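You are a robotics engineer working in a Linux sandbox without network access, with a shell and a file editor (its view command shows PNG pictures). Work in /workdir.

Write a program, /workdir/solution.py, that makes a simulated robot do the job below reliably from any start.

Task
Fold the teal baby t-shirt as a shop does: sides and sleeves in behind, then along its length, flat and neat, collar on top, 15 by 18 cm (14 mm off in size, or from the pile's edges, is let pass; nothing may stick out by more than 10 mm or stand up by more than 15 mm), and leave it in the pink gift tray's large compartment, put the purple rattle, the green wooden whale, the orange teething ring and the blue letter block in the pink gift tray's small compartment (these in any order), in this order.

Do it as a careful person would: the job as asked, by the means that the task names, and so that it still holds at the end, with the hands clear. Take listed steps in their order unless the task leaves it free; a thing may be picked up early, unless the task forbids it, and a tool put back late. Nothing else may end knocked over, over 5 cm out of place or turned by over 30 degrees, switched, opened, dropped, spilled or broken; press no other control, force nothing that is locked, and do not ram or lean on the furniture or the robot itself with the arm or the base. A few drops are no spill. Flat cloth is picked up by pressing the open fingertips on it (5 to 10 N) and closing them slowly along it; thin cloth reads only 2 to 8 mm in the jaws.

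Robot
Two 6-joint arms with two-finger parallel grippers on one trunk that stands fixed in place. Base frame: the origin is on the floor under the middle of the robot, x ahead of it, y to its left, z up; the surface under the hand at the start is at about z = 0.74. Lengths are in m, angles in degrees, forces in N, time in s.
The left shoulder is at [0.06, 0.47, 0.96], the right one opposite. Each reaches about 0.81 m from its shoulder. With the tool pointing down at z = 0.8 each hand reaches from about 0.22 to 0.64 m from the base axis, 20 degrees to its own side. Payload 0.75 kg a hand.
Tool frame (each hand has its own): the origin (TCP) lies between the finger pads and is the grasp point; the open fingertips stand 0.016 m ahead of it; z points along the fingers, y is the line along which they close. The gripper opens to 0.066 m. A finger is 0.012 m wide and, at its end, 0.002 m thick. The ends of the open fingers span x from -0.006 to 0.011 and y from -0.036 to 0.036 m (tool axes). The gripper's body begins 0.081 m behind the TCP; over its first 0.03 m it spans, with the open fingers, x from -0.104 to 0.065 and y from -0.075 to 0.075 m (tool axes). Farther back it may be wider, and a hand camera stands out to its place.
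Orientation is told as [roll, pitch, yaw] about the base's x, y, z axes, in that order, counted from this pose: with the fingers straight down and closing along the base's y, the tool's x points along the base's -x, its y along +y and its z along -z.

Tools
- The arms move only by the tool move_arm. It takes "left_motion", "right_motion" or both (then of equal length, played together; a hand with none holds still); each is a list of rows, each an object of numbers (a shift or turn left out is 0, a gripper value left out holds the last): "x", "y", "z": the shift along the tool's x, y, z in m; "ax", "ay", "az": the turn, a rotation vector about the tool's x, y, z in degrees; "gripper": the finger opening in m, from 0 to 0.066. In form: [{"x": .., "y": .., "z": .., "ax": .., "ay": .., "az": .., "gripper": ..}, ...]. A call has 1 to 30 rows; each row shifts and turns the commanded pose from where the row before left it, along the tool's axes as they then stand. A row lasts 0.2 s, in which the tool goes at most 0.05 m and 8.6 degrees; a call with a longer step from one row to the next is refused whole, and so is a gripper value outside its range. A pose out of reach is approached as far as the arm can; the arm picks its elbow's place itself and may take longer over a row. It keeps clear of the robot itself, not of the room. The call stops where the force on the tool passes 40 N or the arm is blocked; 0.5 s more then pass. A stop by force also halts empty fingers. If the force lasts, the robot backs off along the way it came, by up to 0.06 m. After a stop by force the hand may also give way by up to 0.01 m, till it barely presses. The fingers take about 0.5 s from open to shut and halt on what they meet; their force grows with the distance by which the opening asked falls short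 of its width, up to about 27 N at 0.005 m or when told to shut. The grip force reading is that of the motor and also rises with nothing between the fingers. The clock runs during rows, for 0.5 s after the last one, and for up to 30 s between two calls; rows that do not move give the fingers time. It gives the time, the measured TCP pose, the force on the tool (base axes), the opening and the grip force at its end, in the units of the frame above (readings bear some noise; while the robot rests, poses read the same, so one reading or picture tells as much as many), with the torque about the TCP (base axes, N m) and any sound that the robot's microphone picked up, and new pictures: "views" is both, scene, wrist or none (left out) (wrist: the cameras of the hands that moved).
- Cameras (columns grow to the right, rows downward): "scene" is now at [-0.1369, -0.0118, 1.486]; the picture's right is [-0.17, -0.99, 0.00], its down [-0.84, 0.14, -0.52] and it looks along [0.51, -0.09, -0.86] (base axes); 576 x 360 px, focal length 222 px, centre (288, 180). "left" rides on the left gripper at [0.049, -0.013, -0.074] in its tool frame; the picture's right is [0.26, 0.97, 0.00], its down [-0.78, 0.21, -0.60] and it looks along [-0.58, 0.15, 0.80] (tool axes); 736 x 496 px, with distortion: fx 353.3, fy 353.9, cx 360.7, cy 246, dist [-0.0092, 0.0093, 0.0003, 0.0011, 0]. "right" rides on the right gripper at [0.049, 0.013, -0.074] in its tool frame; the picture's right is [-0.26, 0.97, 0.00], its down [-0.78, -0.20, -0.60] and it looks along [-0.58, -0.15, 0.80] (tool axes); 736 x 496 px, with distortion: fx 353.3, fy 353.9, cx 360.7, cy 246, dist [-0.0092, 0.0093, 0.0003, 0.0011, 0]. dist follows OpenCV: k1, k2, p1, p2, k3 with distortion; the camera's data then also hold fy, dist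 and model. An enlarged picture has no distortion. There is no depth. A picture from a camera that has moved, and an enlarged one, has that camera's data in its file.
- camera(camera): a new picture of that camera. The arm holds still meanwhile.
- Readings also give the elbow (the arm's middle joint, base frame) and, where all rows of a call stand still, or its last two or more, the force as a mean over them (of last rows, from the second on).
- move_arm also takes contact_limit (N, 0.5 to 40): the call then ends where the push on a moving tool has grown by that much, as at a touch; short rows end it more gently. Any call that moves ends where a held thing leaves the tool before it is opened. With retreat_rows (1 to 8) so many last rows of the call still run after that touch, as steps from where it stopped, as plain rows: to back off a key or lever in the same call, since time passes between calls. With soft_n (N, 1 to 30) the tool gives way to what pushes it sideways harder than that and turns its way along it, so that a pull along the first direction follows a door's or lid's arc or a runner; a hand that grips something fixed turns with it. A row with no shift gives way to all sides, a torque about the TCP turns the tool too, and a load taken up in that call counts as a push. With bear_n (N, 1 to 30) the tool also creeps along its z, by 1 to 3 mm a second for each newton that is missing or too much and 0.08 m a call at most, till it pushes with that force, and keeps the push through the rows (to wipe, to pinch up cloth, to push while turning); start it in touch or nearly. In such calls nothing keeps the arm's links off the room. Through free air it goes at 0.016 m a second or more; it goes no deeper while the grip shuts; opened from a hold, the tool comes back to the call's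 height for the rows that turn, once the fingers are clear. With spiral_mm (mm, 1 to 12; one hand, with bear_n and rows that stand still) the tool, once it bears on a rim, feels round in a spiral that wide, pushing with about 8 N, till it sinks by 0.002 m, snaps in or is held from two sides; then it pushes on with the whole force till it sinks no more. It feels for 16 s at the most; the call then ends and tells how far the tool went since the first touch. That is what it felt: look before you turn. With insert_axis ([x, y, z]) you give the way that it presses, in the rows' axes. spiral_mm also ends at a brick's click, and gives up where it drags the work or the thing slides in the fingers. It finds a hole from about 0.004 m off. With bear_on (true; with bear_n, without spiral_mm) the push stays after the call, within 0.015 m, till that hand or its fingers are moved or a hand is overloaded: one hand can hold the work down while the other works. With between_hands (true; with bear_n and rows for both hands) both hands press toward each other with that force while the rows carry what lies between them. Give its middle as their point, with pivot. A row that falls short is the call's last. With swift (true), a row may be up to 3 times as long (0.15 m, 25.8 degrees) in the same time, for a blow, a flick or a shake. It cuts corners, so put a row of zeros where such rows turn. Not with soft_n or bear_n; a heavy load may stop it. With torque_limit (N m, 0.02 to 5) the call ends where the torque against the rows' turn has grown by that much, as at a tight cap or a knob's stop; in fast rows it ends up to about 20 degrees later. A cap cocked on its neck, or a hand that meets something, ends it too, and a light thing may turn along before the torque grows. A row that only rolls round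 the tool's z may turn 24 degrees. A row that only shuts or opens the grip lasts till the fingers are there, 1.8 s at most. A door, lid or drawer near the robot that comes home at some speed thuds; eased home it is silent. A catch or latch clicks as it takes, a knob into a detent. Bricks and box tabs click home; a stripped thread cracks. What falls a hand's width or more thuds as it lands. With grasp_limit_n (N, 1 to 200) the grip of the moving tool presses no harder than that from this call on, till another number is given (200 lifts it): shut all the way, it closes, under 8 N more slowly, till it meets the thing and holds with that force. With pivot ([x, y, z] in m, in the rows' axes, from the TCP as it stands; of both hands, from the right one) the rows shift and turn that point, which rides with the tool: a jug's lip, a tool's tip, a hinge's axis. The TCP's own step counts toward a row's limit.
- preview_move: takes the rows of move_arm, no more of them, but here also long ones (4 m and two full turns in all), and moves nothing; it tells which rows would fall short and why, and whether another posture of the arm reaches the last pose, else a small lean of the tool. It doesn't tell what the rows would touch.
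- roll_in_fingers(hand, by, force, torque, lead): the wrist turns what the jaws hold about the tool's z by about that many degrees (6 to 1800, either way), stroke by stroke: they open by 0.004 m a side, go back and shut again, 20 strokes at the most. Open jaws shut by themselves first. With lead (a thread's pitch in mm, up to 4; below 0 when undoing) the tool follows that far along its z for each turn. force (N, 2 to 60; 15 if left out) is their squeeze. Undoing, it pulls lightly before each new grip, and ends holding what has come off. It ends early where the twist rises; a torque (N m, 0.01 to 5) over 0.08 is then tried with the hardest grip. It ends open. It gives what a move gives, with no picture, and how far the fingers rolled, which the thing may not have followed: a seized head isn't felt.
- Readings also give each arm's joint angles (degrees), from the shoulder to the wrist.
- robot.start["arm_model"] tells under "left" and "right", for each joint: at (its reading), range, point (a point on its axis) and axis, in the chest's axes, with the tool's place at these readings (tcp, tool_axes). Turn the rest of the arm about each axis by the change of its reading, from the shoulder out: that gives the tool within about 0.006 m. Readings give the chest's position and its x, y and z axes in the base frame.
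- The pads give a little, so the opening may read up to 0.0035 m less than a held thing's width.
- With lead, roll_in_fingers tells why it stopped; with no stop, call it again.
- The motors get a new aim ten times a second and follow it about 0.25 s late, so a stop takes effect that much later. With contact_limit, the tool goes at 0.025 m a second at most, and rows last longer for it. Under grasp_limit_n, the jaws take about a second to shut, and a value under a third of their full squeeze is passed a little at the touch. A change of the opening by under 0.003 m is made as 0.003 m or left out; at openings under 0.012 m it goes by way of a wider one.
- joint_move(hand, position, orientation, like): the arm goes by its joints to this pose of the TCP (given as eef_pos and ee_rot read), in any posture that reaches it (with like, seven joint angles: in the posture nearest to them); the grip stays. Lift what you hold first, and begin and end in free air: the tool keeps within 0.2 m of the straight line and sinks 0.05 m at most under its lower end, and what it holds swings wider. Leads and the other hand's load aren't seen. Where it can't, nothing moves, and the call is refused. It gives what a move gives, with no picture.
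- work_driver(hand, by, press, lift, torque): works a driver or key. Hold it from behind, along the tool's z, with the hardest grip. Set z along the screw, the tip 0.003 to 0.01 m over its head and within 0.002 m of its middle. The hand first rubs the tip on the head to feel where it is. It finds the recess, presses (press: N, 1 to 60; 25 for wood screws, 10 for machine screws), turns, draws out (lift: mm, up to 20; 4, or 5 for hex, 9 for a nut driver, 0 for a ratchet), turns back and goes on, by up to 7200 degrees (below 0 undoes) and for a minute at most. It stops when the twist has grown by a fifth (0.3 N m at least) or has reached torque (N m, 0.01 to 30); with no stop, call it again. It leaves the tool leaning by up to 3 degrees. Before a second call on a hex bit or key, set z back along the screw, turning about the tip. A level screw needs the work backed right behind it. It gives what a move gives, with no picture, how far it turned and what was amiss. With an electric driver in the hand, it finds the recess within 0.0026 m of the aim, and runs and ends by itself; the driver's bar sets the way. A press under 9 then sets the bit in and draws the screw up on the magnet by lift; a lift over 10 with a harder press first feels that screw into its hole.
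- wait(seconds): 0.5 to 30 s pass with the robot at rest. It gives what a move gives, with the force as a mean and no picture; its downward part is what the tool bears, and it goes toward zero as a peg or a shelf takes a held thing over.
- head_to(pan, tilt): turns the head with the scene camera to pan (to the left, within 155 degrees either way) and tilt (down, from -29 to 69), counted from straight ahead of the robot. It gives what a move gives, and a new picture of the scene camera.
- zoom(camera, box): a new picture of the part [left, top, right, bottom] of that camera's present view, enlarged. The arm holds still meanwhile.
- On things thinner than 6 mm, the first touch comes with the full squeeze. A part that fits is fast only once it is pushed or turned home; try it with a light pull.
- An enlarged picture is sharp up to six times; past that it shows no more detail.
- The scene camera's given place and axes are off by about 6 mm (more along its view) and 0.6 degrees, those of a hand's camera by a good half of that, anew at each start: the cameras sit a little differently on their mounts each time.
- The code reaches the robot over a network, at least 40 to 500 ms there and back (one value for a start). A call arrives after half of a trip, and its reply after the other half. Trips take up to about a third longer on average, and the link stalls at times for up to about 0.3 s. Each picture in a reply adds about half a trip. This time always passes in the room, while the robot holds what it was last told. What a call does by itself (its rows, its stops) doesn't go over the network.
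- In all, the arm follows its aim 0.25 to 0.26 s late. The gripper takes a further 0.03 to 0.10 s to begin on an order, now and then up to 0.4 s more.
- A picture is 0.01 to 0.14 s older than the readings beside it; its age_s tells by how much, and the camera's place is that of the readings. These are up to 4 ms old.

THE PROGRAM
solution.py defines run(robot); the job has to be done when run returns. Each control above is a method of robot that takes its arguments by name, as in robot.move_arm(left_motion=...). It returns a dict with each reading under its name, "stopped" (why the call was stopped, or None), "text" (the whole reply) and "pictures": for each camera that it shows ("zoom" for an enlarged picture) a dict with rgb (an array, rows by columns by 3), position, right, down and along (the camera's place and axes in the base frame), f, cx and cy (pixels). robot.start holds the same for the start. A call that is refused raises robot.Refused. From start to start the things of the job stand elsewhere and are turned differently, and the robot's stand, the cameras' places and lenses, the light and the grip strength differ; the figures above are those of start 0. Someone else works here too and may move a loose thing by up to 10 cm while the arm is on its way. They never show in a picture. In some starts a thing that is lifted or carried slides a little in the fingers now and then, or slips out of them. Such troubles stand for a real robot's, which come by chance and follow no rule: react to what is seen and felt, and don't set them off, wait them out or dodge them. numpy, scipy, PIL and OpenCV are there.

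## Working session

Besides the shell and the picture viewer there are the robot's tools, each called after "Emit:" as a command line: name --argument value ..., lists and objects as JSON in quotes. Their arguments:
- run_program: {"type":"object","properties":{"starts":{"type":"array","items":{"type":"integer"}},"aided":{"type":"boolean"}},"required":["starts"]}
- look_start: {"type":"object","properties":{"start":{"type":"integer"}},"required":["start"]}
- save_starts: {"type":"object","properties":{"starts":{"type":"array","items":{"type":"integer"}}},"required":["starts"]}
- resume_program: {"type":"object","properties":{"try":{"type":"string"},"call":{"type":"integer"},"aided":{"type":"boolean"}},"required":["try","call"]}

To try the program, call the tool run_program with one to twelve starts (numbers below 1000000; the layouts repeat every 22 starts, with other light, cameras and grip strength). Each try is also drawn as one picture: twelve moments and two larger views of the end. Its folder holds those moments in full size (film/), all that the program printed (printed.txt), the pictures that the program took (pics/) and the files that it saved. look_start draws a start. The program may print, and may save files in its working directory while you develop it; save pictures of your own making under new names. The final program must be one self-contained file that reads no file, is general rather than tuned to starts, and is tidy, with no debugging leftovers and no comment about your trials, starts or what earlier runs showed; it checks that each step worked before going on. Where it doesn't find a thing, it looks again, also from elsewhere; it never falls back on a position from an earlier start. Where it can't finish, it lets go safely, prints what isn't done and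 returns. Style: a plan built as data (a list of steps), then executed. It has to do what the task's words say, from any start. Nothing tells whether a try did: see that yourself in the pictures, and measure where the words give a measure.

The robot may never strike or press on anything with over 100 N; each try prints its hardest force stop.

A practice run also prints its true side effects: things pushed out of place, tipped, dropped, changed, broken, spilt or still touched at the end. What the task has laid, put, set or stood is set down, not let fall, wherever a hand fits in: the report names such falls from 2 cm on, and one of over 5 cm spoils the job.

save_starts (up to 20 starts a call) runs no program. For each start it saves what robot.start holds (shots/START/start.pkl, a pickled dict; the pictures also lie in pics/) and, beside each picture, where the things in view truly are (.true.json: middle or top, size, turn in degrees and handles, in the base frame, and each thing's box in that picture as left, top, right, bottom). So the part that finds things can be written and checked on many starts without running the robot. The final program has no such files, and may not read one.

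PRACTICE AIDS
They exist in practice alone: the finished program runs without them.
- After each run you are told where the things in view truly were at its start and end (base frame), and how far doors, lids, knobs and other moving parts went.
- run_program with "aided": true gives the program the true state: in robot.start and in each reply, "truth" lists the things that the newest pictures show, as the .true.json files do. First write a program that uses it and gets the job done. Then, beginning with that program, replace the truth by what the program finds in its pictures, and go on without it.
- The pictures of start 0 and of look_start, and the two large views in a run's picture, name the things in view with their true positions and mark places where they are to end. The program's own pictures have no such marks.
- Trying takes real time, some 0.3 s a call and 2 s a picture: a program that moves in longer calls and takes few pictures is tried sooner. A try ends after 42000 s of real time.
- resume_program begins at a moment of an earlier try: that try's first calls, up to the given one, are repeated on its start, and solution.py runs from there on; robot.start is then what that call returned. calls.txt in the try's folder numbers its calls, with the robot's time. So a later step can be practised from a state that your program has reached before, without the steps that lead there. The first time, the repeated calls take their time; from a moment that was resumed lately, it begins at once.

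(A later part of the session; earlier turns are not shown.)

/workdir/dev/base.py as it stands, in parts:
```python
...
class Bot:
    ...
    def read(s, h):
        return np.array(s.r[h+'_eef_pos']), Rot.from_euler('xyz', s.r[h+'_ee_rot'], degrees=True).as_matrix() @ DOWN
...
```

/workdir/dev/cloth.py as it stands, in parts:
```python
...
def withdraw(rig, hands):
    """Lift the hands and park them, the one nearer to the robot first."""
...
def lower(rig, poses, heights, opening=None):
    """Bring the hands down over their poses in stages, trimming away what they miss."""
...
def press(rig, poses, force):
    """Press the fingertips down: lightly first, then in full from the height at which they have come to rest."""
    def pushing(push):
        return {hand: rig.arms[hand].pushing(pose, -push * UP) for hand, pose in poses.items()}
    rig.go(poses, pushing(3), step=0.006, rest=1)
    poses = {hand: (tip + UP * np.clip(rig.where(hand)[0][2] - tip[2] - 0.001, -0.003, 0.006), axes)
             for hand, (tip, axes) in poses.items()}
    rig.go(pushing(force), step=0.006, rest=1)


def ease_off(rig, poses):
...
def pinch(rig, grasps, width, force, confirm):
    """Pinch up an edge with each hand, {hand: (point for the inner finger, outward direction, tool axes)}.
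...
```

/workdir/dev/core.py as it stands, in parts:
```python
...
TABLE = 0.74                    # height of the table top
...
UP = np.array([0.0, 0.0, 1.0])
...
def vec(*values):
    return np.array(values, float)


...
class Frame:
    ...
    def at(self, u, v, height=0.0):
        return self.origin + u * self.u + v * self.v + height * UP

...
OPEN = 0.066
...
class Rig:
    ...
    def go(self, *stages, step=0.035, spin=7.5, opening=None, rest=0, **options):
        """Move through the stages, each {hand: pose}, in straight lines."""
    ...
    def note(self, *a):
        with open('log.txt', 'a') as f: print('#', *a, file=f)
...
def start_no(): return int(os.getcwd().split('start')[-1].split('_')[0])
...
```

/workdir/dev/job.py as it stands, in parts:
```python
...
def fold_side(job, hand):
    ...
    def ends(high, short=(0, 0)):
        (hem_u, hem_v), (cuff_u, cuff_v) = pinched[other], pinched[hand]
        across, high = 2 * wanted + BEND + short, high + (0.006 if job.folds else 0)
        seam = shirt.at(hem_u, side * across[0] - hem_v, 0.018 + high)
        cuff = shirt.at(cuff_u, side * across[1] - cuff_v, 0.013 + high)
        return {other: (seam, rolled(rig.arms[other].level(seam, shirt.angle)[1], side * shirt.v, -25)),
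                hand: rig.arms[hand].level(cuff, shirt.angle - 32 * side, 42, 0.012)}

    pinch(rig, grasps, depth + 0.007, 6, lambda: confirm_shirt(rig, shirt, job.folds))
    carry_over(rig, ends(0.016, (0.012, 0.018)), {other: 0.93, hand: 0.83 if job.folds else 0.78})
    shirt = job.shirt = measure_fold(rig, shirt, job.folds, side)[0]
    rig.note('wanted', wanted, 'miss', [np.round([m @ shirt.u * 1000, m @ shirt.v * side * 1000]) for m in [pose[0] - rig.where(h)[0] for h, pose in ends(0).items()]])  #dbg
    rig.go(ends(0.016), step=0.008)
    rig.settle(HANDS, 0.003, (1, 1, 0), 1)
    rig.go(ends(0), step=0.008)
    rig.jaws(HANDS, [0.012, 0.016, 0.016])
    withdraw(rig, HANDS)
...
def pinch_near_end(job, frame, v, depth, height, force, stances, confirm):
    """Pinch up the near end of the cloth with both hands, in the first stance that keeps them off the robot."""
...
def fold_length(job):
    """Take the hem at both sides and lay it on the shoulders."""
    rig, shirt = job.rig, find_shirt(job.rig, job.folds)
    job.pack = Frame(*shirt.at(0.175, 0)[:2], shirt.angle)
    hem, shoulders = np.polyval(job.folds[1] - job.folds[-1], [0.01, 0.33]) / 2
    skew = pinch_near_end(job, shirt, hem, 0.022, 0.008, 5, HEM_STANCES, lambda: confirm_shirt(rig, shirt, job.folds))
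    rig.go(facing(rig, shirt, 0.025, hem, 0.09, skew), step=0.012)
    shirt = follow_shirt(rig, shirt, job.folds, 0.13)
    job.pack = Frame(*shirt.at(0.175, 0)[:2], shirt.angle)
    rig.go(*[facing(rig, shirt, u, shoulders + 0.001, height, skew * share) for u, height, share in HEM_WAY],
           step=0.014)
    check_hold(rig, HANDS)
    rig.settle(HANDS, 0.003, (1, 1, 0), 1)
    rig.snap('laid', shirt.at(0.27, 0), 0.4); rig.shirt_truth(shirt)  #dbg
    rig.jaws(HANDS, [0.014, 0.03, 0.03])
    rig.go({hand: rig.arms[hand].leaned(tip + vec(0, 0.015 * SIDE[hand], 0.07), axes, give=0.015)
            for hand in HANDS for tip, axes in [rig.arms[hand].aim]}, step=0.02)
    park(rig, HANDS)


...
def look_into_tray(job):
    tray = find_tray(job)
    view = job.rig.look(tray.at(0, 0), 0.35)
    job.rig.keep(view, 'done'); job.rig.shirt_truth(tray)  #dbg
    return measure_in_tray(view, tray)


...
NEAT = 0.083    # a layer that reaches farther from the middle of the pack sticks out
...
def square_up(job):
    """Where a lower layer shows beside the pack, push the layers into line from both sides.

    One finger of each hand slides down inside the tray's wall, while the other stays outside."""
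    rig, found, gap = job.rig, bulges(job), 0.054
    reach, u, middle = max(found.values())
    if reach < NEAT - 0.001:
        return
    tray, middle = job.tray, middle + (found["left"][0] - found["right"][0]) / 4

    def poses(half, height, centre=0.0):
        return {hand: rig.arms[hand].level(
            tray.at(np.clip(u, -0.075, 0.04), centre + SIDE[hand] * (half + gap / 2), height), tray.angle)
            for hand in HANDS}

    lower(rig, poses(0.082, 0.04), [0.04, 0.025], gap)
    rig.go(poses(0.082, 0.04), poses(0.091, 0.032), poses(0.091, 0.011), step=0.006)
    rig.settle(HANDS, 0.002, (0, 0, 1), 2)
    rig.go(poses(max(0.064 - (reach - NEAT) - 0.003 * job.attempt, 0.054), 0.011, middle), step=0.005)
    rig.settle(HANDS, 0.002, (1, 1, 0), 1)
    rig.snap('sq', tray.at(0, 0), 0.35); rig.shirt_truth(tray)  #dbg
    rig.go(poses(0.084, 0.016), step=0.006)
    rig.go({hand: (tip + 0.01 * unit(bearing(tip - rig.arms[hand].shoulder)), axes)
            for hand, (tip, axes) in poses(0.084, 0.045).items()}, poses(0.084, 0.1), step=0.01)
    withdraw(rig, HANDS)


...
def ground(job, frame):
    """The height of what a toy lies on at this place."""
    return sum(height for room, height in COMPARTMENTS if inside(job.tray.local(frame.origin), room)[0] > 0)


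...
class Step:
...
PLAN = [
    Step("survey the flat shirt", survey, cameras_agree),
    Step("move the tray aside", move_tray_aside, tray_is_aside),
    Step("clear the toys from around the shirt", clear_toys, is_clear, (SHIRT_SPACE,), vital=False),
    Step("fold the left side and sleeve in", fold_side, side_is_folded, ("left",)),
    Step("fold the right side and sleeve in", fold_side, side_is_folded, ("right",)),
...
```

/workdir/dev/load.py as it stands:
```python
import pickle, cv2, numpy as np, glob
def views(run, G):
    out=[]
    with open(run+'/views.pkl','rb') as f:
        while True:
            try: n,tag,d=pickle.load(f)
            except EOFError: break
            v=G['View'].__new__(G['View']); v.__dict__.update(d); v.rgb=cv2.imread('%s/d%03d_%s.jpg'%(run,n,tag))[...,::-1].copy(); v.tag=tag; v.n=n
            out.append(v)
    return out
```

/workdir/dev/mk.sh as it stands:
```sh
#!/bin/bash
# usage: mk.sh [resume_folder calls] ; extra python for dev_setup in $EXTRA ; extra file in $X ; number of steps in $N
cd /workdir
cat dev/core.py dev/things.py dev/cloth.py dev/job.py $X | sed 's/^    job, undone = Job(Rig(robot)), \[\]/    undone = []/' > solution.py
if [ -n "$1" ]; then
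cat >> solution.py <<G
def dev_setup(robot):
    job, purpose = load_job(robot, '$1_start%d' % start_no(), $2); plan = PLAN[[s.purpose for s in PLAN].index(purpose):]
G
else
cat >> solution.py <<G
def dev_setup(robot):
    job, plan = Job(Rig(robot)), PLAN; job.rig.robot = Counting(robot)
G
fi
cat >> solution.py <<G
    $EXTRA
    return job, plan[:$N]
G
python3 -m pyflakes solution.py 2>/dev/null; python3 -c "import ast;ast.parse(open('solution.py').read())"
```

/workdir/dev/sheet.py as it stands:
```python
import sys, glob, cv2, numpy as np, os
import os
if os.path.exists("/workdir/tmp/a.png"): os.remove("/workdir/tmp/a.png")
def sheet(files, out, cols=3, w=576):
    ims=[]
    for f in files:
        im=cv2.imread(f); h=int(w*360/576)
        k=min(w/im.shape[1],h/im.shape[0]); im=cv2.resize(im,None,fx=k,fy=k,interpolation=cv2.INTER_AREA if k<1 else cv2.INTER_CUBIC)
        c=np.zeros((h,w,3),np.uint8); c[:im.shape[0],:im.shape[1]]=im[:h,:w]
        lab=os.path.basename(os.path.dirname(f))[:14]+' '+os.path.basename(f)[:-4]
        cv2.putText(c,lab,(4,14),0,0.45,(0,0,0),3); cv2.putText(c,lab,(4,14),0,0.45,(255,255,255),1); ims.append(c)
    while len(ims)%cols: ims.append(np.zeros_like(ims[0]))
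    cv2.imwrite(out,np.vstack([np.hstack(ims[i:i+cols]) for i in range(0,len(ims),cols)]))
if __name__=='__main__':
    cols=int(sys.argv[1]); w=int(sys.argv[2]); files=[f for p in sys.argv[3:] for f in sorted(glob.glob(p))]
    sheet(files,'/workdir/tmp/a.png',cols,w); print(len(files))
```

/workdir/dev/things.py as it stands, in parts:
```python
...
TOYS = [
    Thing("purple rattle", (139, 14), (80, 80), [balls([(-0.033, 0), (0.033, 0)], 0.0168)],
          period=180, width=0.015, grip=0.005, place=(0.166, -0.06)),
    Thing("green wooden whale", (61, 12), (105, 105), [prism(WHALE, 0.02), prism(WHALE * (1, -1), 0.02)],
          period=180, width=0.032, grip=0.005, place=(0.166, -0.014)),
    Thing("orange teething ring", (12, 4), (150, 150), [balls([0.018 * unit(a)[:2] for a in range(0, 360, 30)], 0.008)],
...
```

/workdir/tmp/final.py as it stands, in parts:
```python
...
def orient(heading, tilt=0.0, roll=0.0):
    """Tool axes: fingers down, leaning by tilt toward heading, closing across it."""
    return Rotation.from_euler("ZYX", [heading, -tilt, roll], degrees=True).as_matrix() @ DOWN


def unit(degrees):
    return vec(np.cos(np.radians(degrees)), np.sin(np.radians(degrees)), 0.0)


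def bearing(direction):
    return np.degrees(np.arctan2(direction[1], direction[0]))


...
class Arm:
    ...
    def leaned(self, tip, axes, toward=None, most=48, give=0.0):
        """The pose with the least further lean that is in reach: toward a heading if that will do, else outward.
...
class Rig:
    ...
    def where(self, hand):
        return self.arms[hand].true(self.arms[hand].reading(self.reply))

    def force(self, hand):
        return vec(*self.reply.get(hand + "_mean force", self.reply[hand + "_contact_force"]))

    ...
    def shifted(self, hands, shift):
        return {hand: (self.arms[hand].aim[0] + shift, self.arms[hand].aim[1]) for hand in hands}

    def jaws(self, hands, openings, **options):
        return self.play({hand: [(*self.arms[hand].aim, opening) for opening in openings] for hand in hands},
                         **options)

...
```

```bash
cd /workdir && python3 - <<'E'
s=open('dev/job.py').read()
def rep(a,b):
    global s
    assert s.count(a)==1,(s.count(a),a)
    s=s.replace(a,b)
rep('''    """Where a lower layer shows beside the pack, push the layers into line from both sides.

    One finger''','''    """Push the layers of the pack into line from both sides, the farther the more one of them sticks out.

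    One finger''')
rep('''    if reach < NEAT - 0.001:
        return
''','')
rep('''tray.at(np.clip(u, -0.075, 0.04), centre''','''tray.at(np.clip(u, -0.055, -0.01), centre''')
rep('''max(0.064 - (reach - NEAT) - 0.003 * job.attempt, 0.054)''','''np.clip(0.06 - (reach - NEAT) - 0.003 * job.attempt, 0.054, 0.062)''')
rep("pinch(rig, grasps, depth + 0.007, 6,","pinch(rig, grasps, depth + 0.009, 6,")
rep("pinch_near_end(job, shirt, hem, 0.022, 0.008, 5,","pinch_near_end(job, shirt, hem, 0.022, 0.009, 5,")
open('dev/job.py','w').write(s)
s=open('dev/cloth.py').read()
rep('''    rig.go(poses, pushing(3), step=0.006, rest=1)
    poses = {hand: (tip + UP * np.clip(rig.where(hand)[0][2] - tip[2] - 0.001, -0.003, 0.006), axes)
             for hand, (tip, axes) in poses.items()}
    rig.go(pushing(force), step=0.006, rest=1)
''','''    rig.go(poses, pushing(3), step=0.006, rest=1)
    poses = {hand: (tip + UP * np.clip(rig.where(hand)[0][2] - tip[2] - 0.001, -0.003, 0.006), axes)
             for hand, (tip, axes) in poses.items() if rig.force(hand)[2] < force + 6}
    if poses:
        rig.go(pushing(force), step=0.006, rest=1)
''')
open('dev/cloth.py','w').write(s)
E
grep -n "rig.force\|\.force(" dev/*.py | grep -v "_0\|x1" | head
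cat > dev/x1.py <<'E'

_carry = carry
DROPPED = set()
def carry(job, toy, frame, pitch, by_way_of=()):
    rig, arm = job.rig, job.rig.arms['left']
    k = TOYS.index(toy)
    if k not in DROPPED and ground(job, frame):
        DROPPED.add(k)
        mode = (k + start_no()) % 4
        tray = job.tray
        spot = [arm.aim[0] + vec(-0.02, 0.0, 0.01), tray.at(0.03, 0.02, 0.06), tray.at(0.15, 0.135, 0.04), frame.at(0, 0.01, 0.05)][mode]
        axes = arm.aim[1] if mode == 0 else orient(frame.angle + 10, pitch)
        rig.go({'left': arm.leaned(vec(*arm.aim[0][:2], TABLE + 0.09), arm.aim[1])}, {'left': arm.leaned(vec(*spot[:2], TABLE + 0.09), axes)}, {'left': arm.leaned(spot, axes)})
        rig.note('DROP', toy.name, mode)
        rig.jaws(['left'], [min(OPEN, toy.width + 0.012)] * 3, may_stop=True)
        rig.go(rig.shifted(['left'], 0.05 * UP))
        rig.jaws(['left'], [0.0] * 3, may_stop=True)
    return _carry(job, toy, frame, pitch, by_way_of)
E
X=dev/x1.py N=99 EXTRA='pass' dev/mk.sh 041 206
```

```text
dev/cloth.py:43:             for hand, (tip, axes) in poses.items() if rig.force(hand)[2] < force + 6}
dev/core.py:511:            o += ' | %s %s e%s r%s F%s o%.1f g%.0f' % (h[0], np.round(p*1000).astype(int), np.round((p-a.aim[0])*1000).astype(int), np.round(np.degrees(rotvec(R@a.aim[1].T))).astype(int), np.round(self.force(h)).astype(int), self.opening(h)*1000, self.reply[h+'_grasp_force'])
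dev/core_old.py:449:            o += ' | %s %s e%s r%s F%s o%.1f g%.0f' % (h[0], np.round(p*1000).astype(int), np.round((p-a.aim[0])*1000).astype(int), np.round(np.degrees(rotvec(R@a.aim[1].T))).astype(int), np.round(self.force(h)).astype(int), self.opening(h)*1000, self.reply[h+'_grasp_force'])
```

Emit:
resume_program --try "041_start229" --call 206 --aided true

```text
start 229: the program ran to its end; ended at 651 s after 313 calls; force stops 0; side effects: none; picture: runs/042_start229/film.png
truly, at the start (base frame, m): pink gift tray's large compartment top [0.401, -0.326, 0.744], turned -83.0 degrees; teal baby t-shirt middle [0.44, 0.016, 0.742], its own corners (two of the hem, then the upper outer ends) [[0.269, -0.133, 0.742], [0.247, 0.136, 0.744], [0.51, 0.232, 0.743], [0.544, -0.185, 0.743]], the middle of its top edge [0.6, 0.029, 0.742], 100% lying open; purple rattle middle [0.343, 0.42, 0.756], turned -158.0 degrees; pink gift tray's small compartment top [0.566, -0.307, 0.744], turned -83.0 degrees; green wooden whale middle [0.596, 0.315, 0.75], turned 97.0 degrees; orange teething ring middle [0.291, 0.305, 0.748], turned 179.0 degrees; blue letter block middle [0.442, 0.527, 0.758], turned 35.0 degrees; pink gift tray middle [0.458, -0.319, 0.765], turned -83.0 degrees
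truly, at the end (base frame, m): pink gift tray's large compartment top [0.397, -0.326, 0.744], turned -82.0 degrees; teal baby t-shirt middle [0.423, -0.317, 0.756], its own corners (two of the hem, then the upper outer ends) [[0.346, -0.352, 0.75], [0.34, -0.303, 0.751], [0.41, -0.373, 0.76], [0.406, -0.26, 0.753]], the middle of its top edge [0.329, -0.316, 0.748], 26% lying open; purple rattle middle [0.577, -0.365, 0.76], turned -172.0 degrees; pink gift tray's small compartment top [0.562, -0.304, 0.744], turned -82.0 degrees; green wooden whale middle [0.571, -0.319, 0.754], turned -170.0 degrees; orange teething ring middle [0.525, -0.242, 0.752], turned -117.0 degrees; blue letter block middle [0.582, -0.254, 0.762], turned -82.0 degrees; pink gift tray middle [0.455, -0.318, 0.765], turned -82.0 degrees; blue marble box middle [0.29, -0.755, 0.758], turned -85.0 degrees; green puzzle box middle [0.39, -0.755, 0.758], turned -93.0 degrees; orange jacks box middle [0.49, -0.765, 0.755], turned -83.0 degrees
Trying to put the purple rattle in the small compartment: the hand does not hold the purple rattle
Not yet done: put the purple rattle in the small compartment
Trying to put the green wooden whale in the small compartment: the hand does not hold the green wooden whale
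Not yet done: put the green wooden whale in the small compartment
Trying to put the orange teething ring in the small compartment: the hand does not hold the orange teething ring
Not yet done: put the orange teething ring in the small compartment
Trying to put the orange teething ring in the small compartment: stopped in row 3 (left hand): the held thing left the tool
Trying to put the blue letter block in the small compartment: the hand does not hold the blue letter block
Not yet done: put the blue letter block in the small compartment
All steps are done.
```

```bash
cd /workdir && grep "STEP\|DROP\|FAILED\|bulges\|stopped\|truth top" runs/042_start229/log.txt | cut -c1-170; d=runs/042_start229; python3 dev/sheet.py 4 480 $(ls $d/d???_done.jpg | sed -n '1p;2p;$p') $(ls $d/d???_top_l.jpg | head -1) $(ls $d/d???_stowed.jpg | head -8); grep -n -B12 -A3 "stopped" $d/log.txt | cut -c1-150 | tail -20
```

```text
# STEP square up the pack 0
# truth top 0.787 corners [ 73 -67] [81 59] [-55  87] [-72 -50] own [-60 -21  10] [-59  32  12] [  0 -49  19] [12 62 13] neck [-71  20]
# bulges [25.  6.] {'left': (81, -39), 'right': (80, -13)}
# truth top 0.787 corners [ 73 -70] [76 64] [-77  52] [-72 -43] own [-59 -19  13] [-57  25  18] [  0 -50  22] [12 59 13] neck [-69  18]
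# truth top 0.787 corners [ 73 -70] [78 64] [-76  67] [-73 -50] own [-60 -18   9] [-59  30  12] [  0 -50  19] [13 62 13] neck [-71  19]
# bulges [25.  5.] {'left': (77, -22), 'right': (77, 11)}
# STEP clear the toys from the tray's way 0
# STEP bring the tray to the toys 0
# STEP pat the pack flat 0
# truth top 0.787 corners [ 77 -71] [86 57] [-74  66] [-71 -51] own [-58 -19   9] [-56  29  12] [  2 -51  19] [15 61 13] neck [-69  18]
# truth top 0.780 corners [ 82 -68] [90 64] [-75  66] [-71 -52] own [-58 -19   9] [-57  29  11] [  2 -50  19] [14 62 13] neck [-69  18]
# truth top 0.780 corners [ 81 -68] [90 64] [-75  66] [-71 -52] own [-58 -19   9] [-57  29  11] [  2 -50  19] [14 62 13] neck [-69  18]
# STEP put the purple rattle in the small compartment 0
# DROP purple rattle 1
# FAILED Failure('the hand does not hold the purple rattle')
# STEP put the purple rattle in the small compartment 1
# STEP put the green wooden whale in the small compartment 0
# DROP green wooden whale 2
# FAILED Failure('the hand does not hold the green wooden whale')
# STEP put the green wooden whale in the small compartment 1
# STEP put the orange teething ring in the small compartment 0
# DROP orange teething ring 3
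# FAILED Failure('the hand does not hold the orange teething ring')
# STEP put the orange teething ring in the small compartment 1
pick      w326 t557.8 | l [473 108 751] e[0 0 0] r[0 0 0] F[ 2 -2  0] o14.6 g0 stopped in row 3 (left hand): the held thing left the tool; the commanded pose is now the m
# FAILED Failure('stopped in row 3 (left hand): the held thing left the tool')
# STEP put the blue letter block in the small compartment 0
# DROP blue letter block 0
# FAILED Failure('the hand does not hold the blue letter block')
# STEP put the blue letter block in the small compartment 1
# STEP make sure that all toys are in 0
# STEP put the tray back 0
12
201-# STEP put the orange teething ring in the small compartment 1
202-# CALL 416
203-# tray Frame(0.3275, 0.0612, -3.3) 0.77 {'name': "pink gift tray's large compartment", 'top': [0.325, 0.062, 0.744], 'size': [0.184, 0.214], 'yaw'
204-# orange teething ring Frame(0.4814, 0.1061, -17.4) {'name': 'orange teething ring', 'centre': [0.471, 0.107, 0.752], 'size': [0.052, 0.049, 0.016
205-pick      w304 t548.5 | l [466 123 827] e[ 2 -1  5] r[0 0 1] F[ 3 -2  3] o65.6 g0 
206-# hover Frame(0.4765, 0.1053, -2.9) 0.98
207-# grip lean 0 roll 0
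208-pick      w305 t550.2 | l [476 108 787] e[-1  2  0] r[0 0 1] F[-10   8   1] o65.6 g0 
209-settle    w305 t551.1 | l [478 105 788] e[ 2 -1  1] r[0 0 1] F[-10  10   0] o65.6 g0 
210-pick      w310 t552.9 | l [481 102 754] e[ 4 -4  7] r[0 0 1] F[-2  2  5] o65.5 g0 
211-settle    w314 t553.9 | l [479 103 748] e[ 3 -2  1] r[-1 -1  1] F[10 -9  9] o65.3 g0 
212-pick      w320 t556.3 | l [478 103 747] e[ 1 -3  0] r[-1 -1  1] F[ 4 -4  7] o44.0 g18 
213:pick      w326 t557.8 | l [473 108 751] e[0 0 0] r[0 0 0] F[ 2 -2  0] o14.6 g0 stopped in row 3 (left hand): the held thing left the tool; the com
214:# FAILED Failure('stopped in row 3 (left hand): the held thing left the tool')
215-let_go    w330 t558.6 | l [478 104 751] e[ 1 -2  4] r[0 0 0] F[ 3 -2  1] o0.0 g26 
216-let_go    w331 t559.9 | l [477 104 750] e[ 1 -2  3] r[0 0 0] F[ 4 -3  1] o16.0 g0 
217-withdraw  w332 t561.8 | l [473 108 835] e[ -4   3 -15] r[1 1 0] F[ 1  0 -5] o16.0 g0 
```

View /workdir/tmp/a.png

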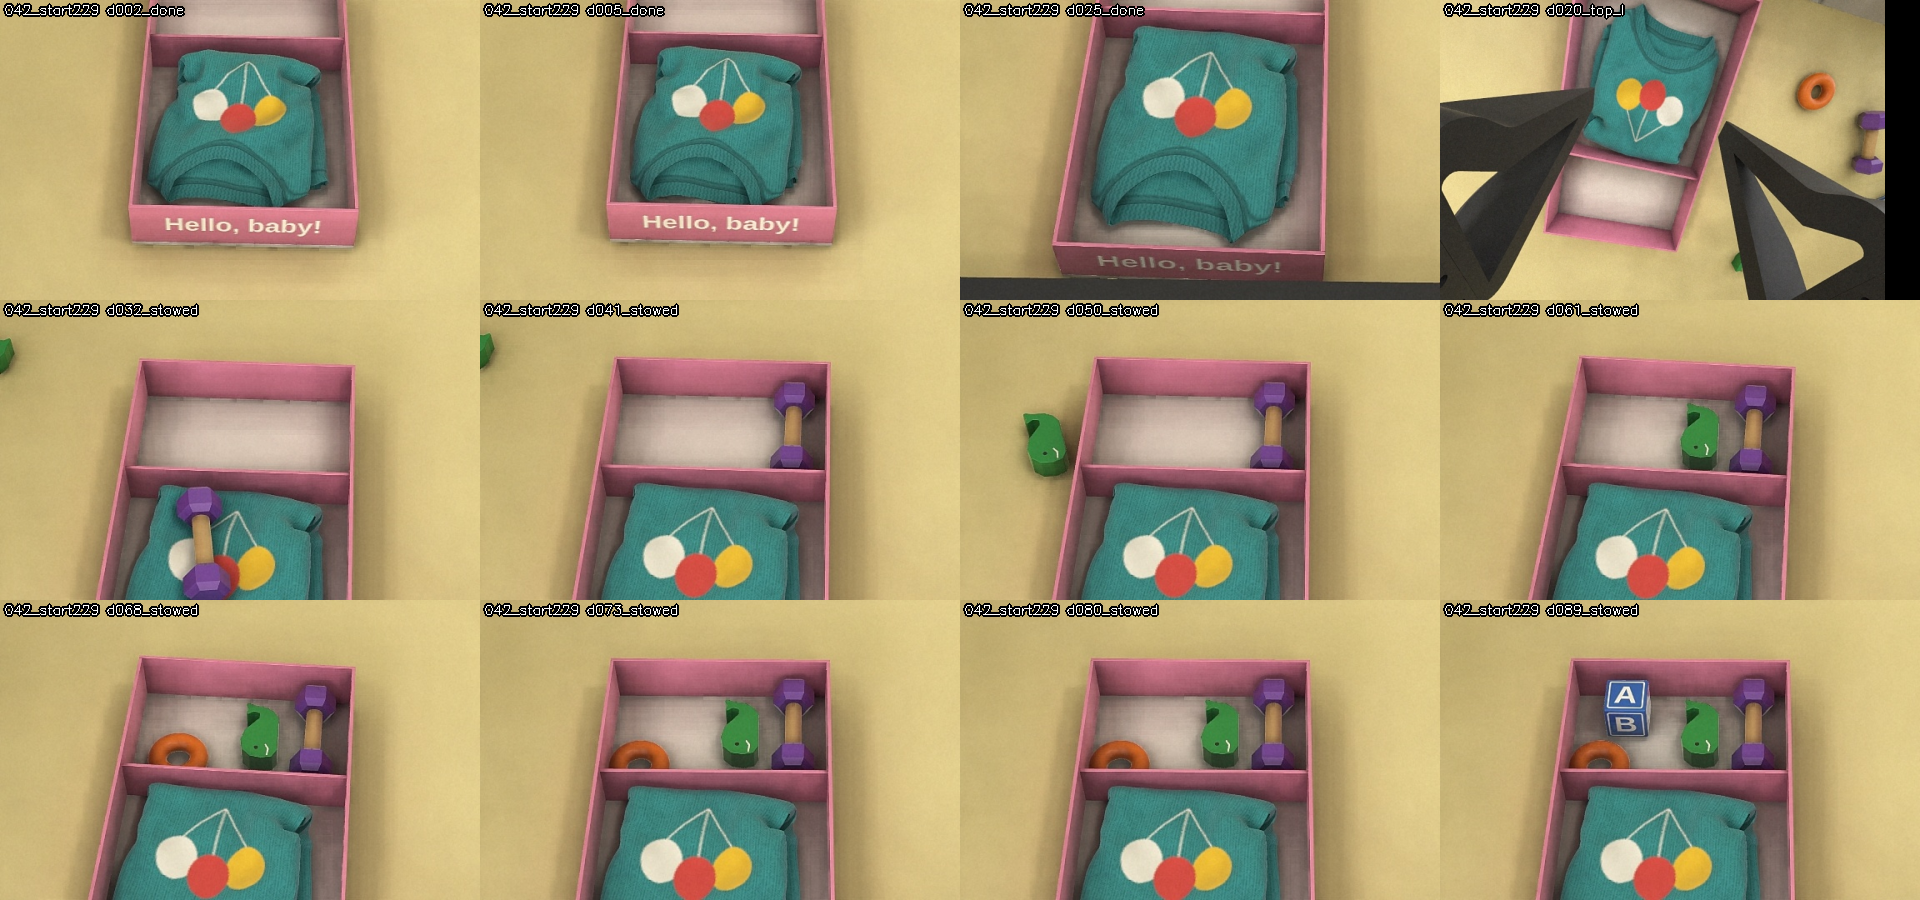

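```bash
cd /workdir && cat dev/ortho.py; cat dev/hm.py; python3 dev/ortho.py 042
```

```text
import sys, pickle, cv2, numpy as np, glob
sys.path.insert(0,'/workdir/dev')
from load import views
G={}; exec(open('/workdir/dev/core.py').read(),G)
tiles=[]
for run in [d for a in sys.argv[1:] for d in sorted(glob.glob('/workdir/runs/%s*'%a if '_' not in a else '/workdir/runs/'+a))]:
    try: tag,*fr=pickle.load(open(run+'/frames.pkl','rb'))
    except Exception: continue
    w=[x for x in views(run,G) if x.tag.startswith('top_')][-2]; fr=G['Frame'](*fr); res=0.0006
    u=np.arange(0.125,-0.125,-res); v=np.arange(0.105,-0.105,-res); U,V=np.meshgrid(u,v,indexing='ij')
    px=w.pixels(fr.carry(np.c_[U.ravel(),V.ravel(),np.full(U.size,0.014)])).astype(np.float32).reshape(*U.shape,2)
    im=cv2.remap(w.rgb,px[...,0],px[...,1],1); W=type('V',(),{'rgb':im,'shares':G['View'].shares})()
    m=G['cloth_mask'](W); cs=cv2.findContours(m,cv2.RETR_EXTERNAL,cv2.CHAIN_APPROX_NONE)[0]; c=max(cs,key=cv2.contourArea)
    r=cv2.minAreaRect(c); im=cv2.convertScaleAbs(im[...,::-1],alpha=1.35); cv2.polylines(im,[cv2.boxPoints(r).astype(int)],True,(255,255,255),1)
    cv2.putText(im,'%s %dx%d'%(run.split('/')[-1].replace('start',''),*sorted(np.array(r[1])*res*1000)),(4,16),0,0.55,(0,0,0),2); tiles.append(im)
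n=min(len(tiles),5 if len(tiles) not in (6,11,12) else 6)
while len(tiles)%n: tiles.append(0*tiles[0])
cv2.imwrite('/workdir/tmp/a.png',np.vstack([np.hstack(tiles[i:i+n]) for i in range(0,len(tiles),n)]))
import sys, pickle, cv2, numpy as np
sys.path.insert(0,'/workdir/dev')
from load import views
G={}; exec(open('/workdir/dev/core.py').read(),G)
def heightmap(vs, fr, ur=(-0.125,0.125), vr=(-0.1,0.1), res=0.0005):
    u=np.arange(*ur,res); v=np.arange(vr[1],vr[0],-res); U,V=np.meshgrid(u[::-1],v,indexing='ij')
    gs=[]
    for w in vs:
        g=cv2.cvtColor(w.rgb,cv2.COLOR_RGB2GRAY).astype(np.float32); hp=cv2.GaussianBlur(g,(0,0),0.8)-cv2.GaussianBlur(g,(0,0),4)
        ok=cv2.erode((w.rgb.max(-1)>75).astype(np.uint8),np.ones((7,7))).astype(np.float32); gs.append((hp,ok))
    hs=np.arange(-0.002,0.05,0.001); vol=[]; cols=[]
    for h in hs:
        P=fr.carry(np.c_[U.ravel(),V.ravel(),np.full(U.size,h)]); ims=[]
        for w,(hp,ok) in zip(vs,gs):
            px=w.pixels(P).astype(np.float32).reshape(*U.shape,2)
            ims.append((cv2.remap(hp,px[...,0],px[...,1],1),cv2.remap(ok,px[...,0],px[...,1],1)))
            if w is vs[0]: cols.append(cv2.remap(w.rgb,px[...,0],px[...,1],1))
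        B=lambda x: cv2.GaussianBlur(x,(0,0),7); s=0; n=1e-3
        for i in range(len(ims)):
            for j in range(i):
                (a,oa),(b,ob)=ims[i],ims[j]; o=oa*ob
                s=s+B(o)*B(a*b*o)/np.sqrt(B(a*a*o)*B(b*b*o)+1e-2); n=n+B(o)
        vol.append(s/(n+1))
    vol=np.array(vol); k=vol.argmax(0)
    col=np.take_along_axis(np.array(cols),cv2.medianBlur(k.astype(np.uint8),9)[None,...,None].astype(int),0)[0]
    return hs[k], vol.max(0), col, U, V
if __name__=='__main__':
    tiles=[]
    for run in sys.argv[1:]:
        run='/workdir/runs/'+run; vs=views(run,G); frames=[]
        with open(run+'/frames.pkl','rb') as f:
            try:
                while True: frames.append(pickle.load(f))
            except EOFError: pass
        for tag,*fr in frames:
            w=[x for x in vs if x.tag.startswith(tag+'_')][-4:]
            H,S,col,U,V=heightmap(w,G['Frame'](*fr))
            im=cv2.applyColorMap(np.clip(H/0.04*255,0,255).astype(np.uint8),cv2.COLORMAP_JET); im[S<0.15]=0
            c=col.astype(int); cloth=((c[...,1]-c[...,0]>25)&(c[...,2]-c[...,0]>20))&(S>0.15)
            mid=(abs(V)<0.05)&(S>0.15)
            prof=[int(np.median(H[mid&(abs(U-u)<0.003)])*1000) if (mid&(abs(U-u)<0.003)).any() else -1 for u in np.arange(-0.1,0.1,0.01)]
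            print(run[-12:],tag,'pct',np.round(np.percentile(H[cloth],[10,50,90,99])*1000),'profile',prof)
            t=np.hstack([col[...,::-1],im]).copy()
            for u in np.arange(-0.1,0.101,0.05): r=int((0.125-u)/0.0005); cv2.line(t,(0,r),(12,r),(255,255,255),1)
            cv2.putText(t,run[-12:]+' '+tag,(4,14),0,0.5,(0,0,0),2); tiles.append(t)
    while len(tiles)%2: tiles.append(0*tiles[0])
    cv2.imwrite('/workdir/tmp/a.png',np.vstack([np.hstack(tiles[i:i+2]) for i in range(0,len(tiles),2)]))
```

View /workdir/tmp/a.png

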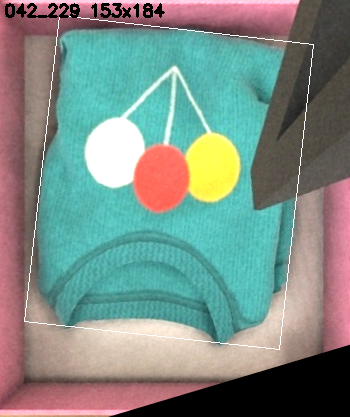

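```bash
cd /workdir && python3 dev/hm.py 041_start222 041_start224 042_start229 041_start232 041_start233 041_start230
```

```text
041_start222 top pct [15. 28. 34. 46.] profile [9, 19, 9, 15, 17, 19, 23, 24, 27, 28, 32, 34, 33, 34, 33, 33, 31, 32, 33, 27]
041_start224 top pct [16. 28. 32. 35.] profile [5, 7, 4, 19, 19, 19, 23, 27, 27, 31, 31, 30, 28, 28, 30, 32, 31, 30, 31, 27]
042_start229 top pct [15. 29. 36. 42.] profile [6, 16, 5, 12, 15, 19, 23, 27, 30, 32, 33, 34, 32, 27, 34, 34, 34, 33, 34, 31]
041_start232 top pct [13. 27. 32. 38.] profile [6, -2, 8, 11, 15, 19, 25, 27, 27, 28, 31, 31, 28, 28, 30, 28, 27, 26, 27, 30]
041_start233 top pct [17. 27. 33. 38.] profile [6, 18, 1, 15, 18, 19, 20, 23, 26, 27, 31, 31, 30, 30, 28, 30, 31, 30, 31, 34]
041_start230 top pct [17. 27. 31. 34.] profile [7, 5, 17, 19, 19, 23, 25, 27, 28, 28, 28, 28, 26, 27, 28, 27, 27, 27, 27, 23]
```

View /workdir/tmp/a.png

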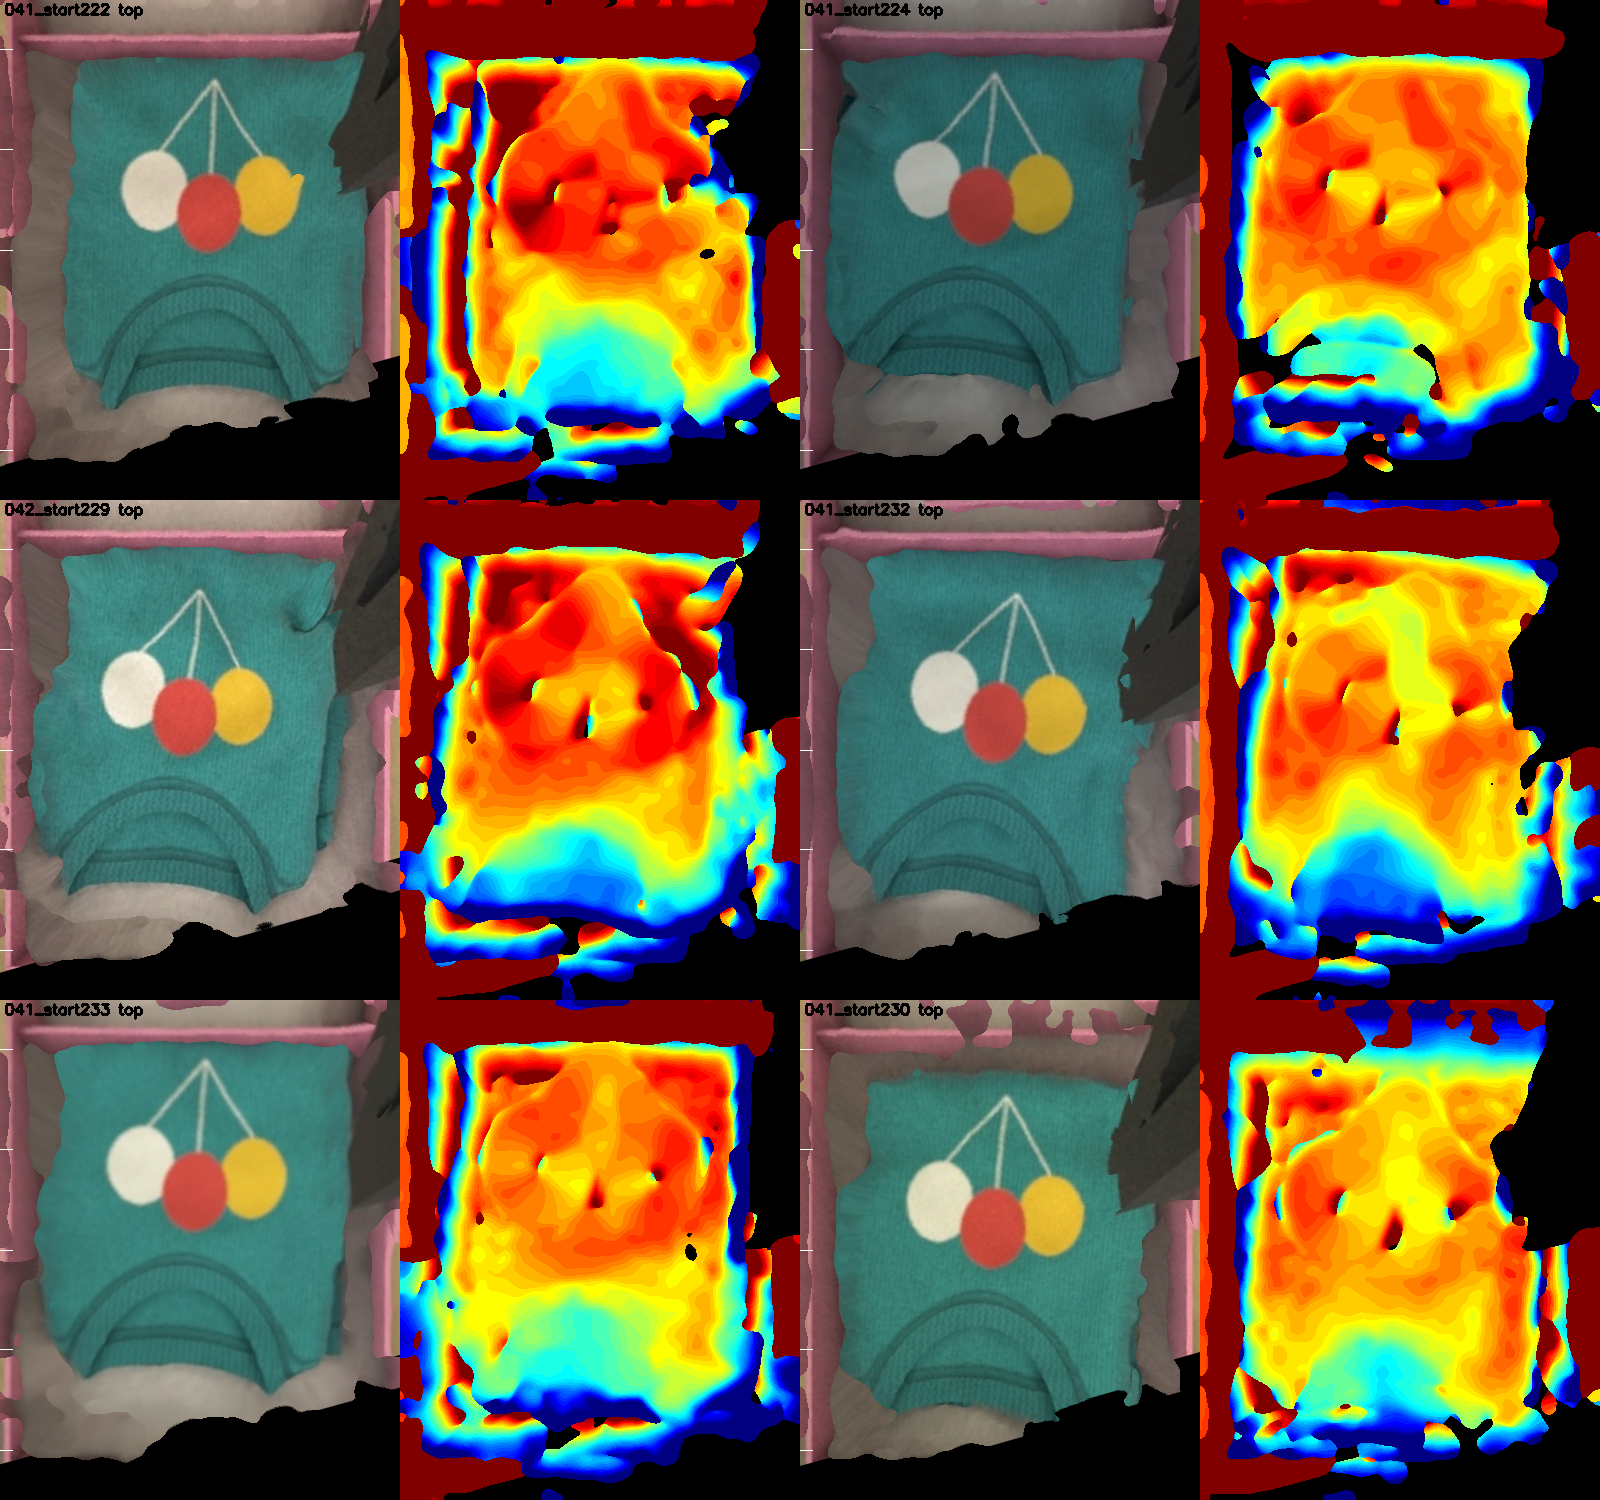

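```bash
cd /workdir && grep -A1 "STEP pat" runs/041_start222/log.txt runs/041_start229/log.txt | grep CALL; cat > dev/x1.py <<'E'

def pat2(job, du, dv, h, gap, sides=(1, -1)):
    rig, (u, v) = job.rig, look_into_tray(job)[1]
    rig.note('PAT', du, dv, h, gap)
    for side in sides:
        tip = job.tray.at(min(u + du, 0.09), np.clip(v + dv * side, -0.06, 0.06), h)
        pose = {"left": rig.arms["left"].leaned(tip, orient(job.tray.angle))}
        lower(rig, pose, [0.05, 0.03], gap)
        rig.go(pose, step=0.006, rest=1)
        rig.go(rig.shifted(["left"], 0.05 * UP + 0.008 * unit(bearing(tip - rig.arms["left"].shoulder))), step=0.01)
    withdraw(rig, ["left"])
def trial(job):
    pat2(job, 0.055, 0.045, 0.011, 0.03)
    pat2(job, 0.025, 0.045, 0.013, 0.03)
    pat2(job, 0.05, 0.0, 0.011, 0.035, (1,))
    pat2(job, 0.055, 0.052, 0.010, 0.02)
k = [s.purpose for s in PLAN].index('pat the pack flat')
PLAN[k] = Step(PLAN[k].purpose, trial, lies_in_tray)
E
C=$(grep -A1 "STEP pat" runs/041_start222/log.txt | grep -o "CALL [0-9]*" | cut -c6-); X=dev/x1.py N=1 EXTRA='pass' dev/mk.sh 041 $C; echo $C
```

```text
runs/041_start222/log.txt-# CALL 272
runs/041_start229/log.txt-# CALL 240
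272
```

Emit:
resume_program --try "041_start222" --call 272 --aided true

```text
start 222: the program ran to its end; ended at 482 s after 47 calls; force stops 0; side effects: none; picture: runs/043_start222/film.png
truly, at the start (base frame, m): pink gift tray's large compartment top [0.517, -0.375, 0.744], turned -70.0 degrees; teal baby t-shirt middle [0.46, 0.01, 0.742], its own corners (two of the hem, then the upper outer ends) [[0.277, -0.123, 0.742], [0.279, 0.146, 0.745], [0.549, 0.218, 0.743], [0.546, -0.2, 0.743]], the middle of its top edge [0.62, 0.009, 0.742], 100% lying open; purple rattle middle [0.405, 0.293, 0.756], turned -153.0 degrees; pink gift tray's small compartment top [0.673, -0.318, 0.744], turned -70.0 degrees; green wooden whale middle [0.647, 0.409, 0.75], turned -99.0 degrees; orange teething ring middle [0.633, 0.252, 0.748], turned 97.0 degrees; blue letter block middle [0.381, 0.468, 0.758], turned 141.0 degrees
truly, at the end (base frame, m): pink gift tray's large compartment top [0.332, 0.071, 0.744], turned -92.0 degrees; teal baby t-shirt middle [0.354, 0.066, 0.755], its own corners (two of the hem, then the upper outer ends) [[0.263, 0.045, 0.752], [0.268, 0.106, 0.752], [0.342, 0.011, 0.758], [0.343, 0.117, 0.753]], the middle of its top edge [0.266, 0.07, 0.752], 27% lying open; purple rattle middle [0.405, 0.293, 0.756], turned -153.0 degrees; pink gift tray's small compartment top [0.498, 0.066, 0.744], turned -92.0 degrees; green wooden whale middle [0.647, 0.409, 0.75], turned -99.0 degrees; orange teething ring middle [0.529, 0.33, 0.748], turned 123.0 degrees; blue letter block middle [0.381, 0.468, 0.758], turned 141.0 degrees; blue marble box middle [0.34, -0.755, 0.758], turned -85.0 degrees; green puzzle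 box middle [0.44, -0.755, 0.758], turned -93.0 degrees
All steps are done.
```

```bash
cd /workdir && d=$(ls -d runs/*_start222 | tail -1); echo $d; grep "PAT\|truth top\|^pat2\|in tray\|FAIL" $d/log.txt | cut -c1-150; python3 dev/sheet.py 5 384 $d/d???_done.jpg; X=dev/x1.py N=1 EXTRA='pass' dev/mk.sh 041 240
```

```text
runs/043_start222
# truth top 0.784 corners [ 85 -75] [80 60] [-52  80] [-67 -72] own [-67 -27  12] [-63  35  13] [ 12 -59  18] [12 46 13] neck [-66  -2]
# PAT 0.055 0.045 0.011 0.03
pat2      w23 t412.5 | l [417 104 756] e[ 3 -3  5] r[-1 -1  0] F[ 0 -1  7] o30.3 g0 
pat2      w41 t414.4 | l [415 105 782] e[ -4   3 -19] r[1 1 0] F[ 1 -1 -6] o30.3 g0 
pat2      w65 t419.3 | l [413  16 756] e[ 2 -2  5] r[-1 -1  0] F[-4  5  8] o30.6 g0 
pat2      w82 t421.2 | l [412  16 782] e[ -4   5 -19] r[1 1 0] F[ 0  2 -4] o30.3 g0 
# truth top 0.778 corners [ 93 -76] [92 62] [-52  80] [-67 -72] own [-67 -27  12] [-63  34  12] [ 12 -60  18] [11 47 13] neck [-66  -2]
# PAT 0.025 0.045 0.013 0.03
pat2      w101 t432.8 | l [387 107 756] e[ 2 -1  3] r[-1 -1  0] F[-2  2  8] o30.3 g0 
pat2      w118 t434.7 | l [386 108 785] e[ -4   5 -18] r[1 1 0] F[ 0 -2 -5] o30.3 g0 
pat2      w132 t439.7 | l [385  16 757] e[ 3 -2  4] r[-1 -1  0] F[ 2 -3  7] o30.3 g0 
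pat2      w148 t441.6 | l [383  18 782] e[ -3   6 -21] r[2 1 0] F[ 0 -2 -5] o30.3 g0 
# truth top 0.773 corners [ 93 -75] [91 65] [-55  81] [-67 -72] own [-68 -27  12] [-65  34  12] [ 11 -59  18] [ 9 47 13] neck [-66  -2]
# PAT 0.05 0.0 0.011 0.035
pat2      w174 t453.8 | l [410  61 756] e[ 3 -2  5] r[0 0 0] F[-6  8  9] o35.4 g0 
pat2      w200 t455.7 | l [411  62 783] e[ -1   4 -18] r[1 1 0] F[ 1  0 -5] o35.4 g0 
# truth top 0.774 corners [ 96 -74] [92 66] [-54  80] [-67 -72] own [-67 -27  12] [-64  34  12] [ 13 -59  18] [ 9 47 13] neck [-65  -2]
# PAT 0.055 0.052 0.01 0.02
pat2      w224 t467.3 | l [418 113 756] e[ 3 -2  6] r[0 0 0] F[-3  4  8] o20.1 g0 
pat2      w240 t469.2 | l [418 113 784] e[ -3   3 -16] r[1 1 0] F[ 2 -1 -5] o20.4 g0 
pat2      w253 t474.1 | l [414   7 756] e[ 3 -4  6] r[-1  0  0] F[-2  3  9] o20.4 g0 
pat2      w267 t476.2 | l [415   6 787] e[ -2   1 -13] r[1 1 0] F[-4  6 -2] o20.4 g0 
# truth top 0.770 corners [ 95 -74] [93 66] [-55  80] [-67 -72] own [-68 -27  12] [-65  34  12] [ 12 -59  18] [10 47 13] neck [-66  -2]
# in tray [ 0.0285335  -0.00420189] [-0.076 -0.08 ] [0.107 0.079]
5
```

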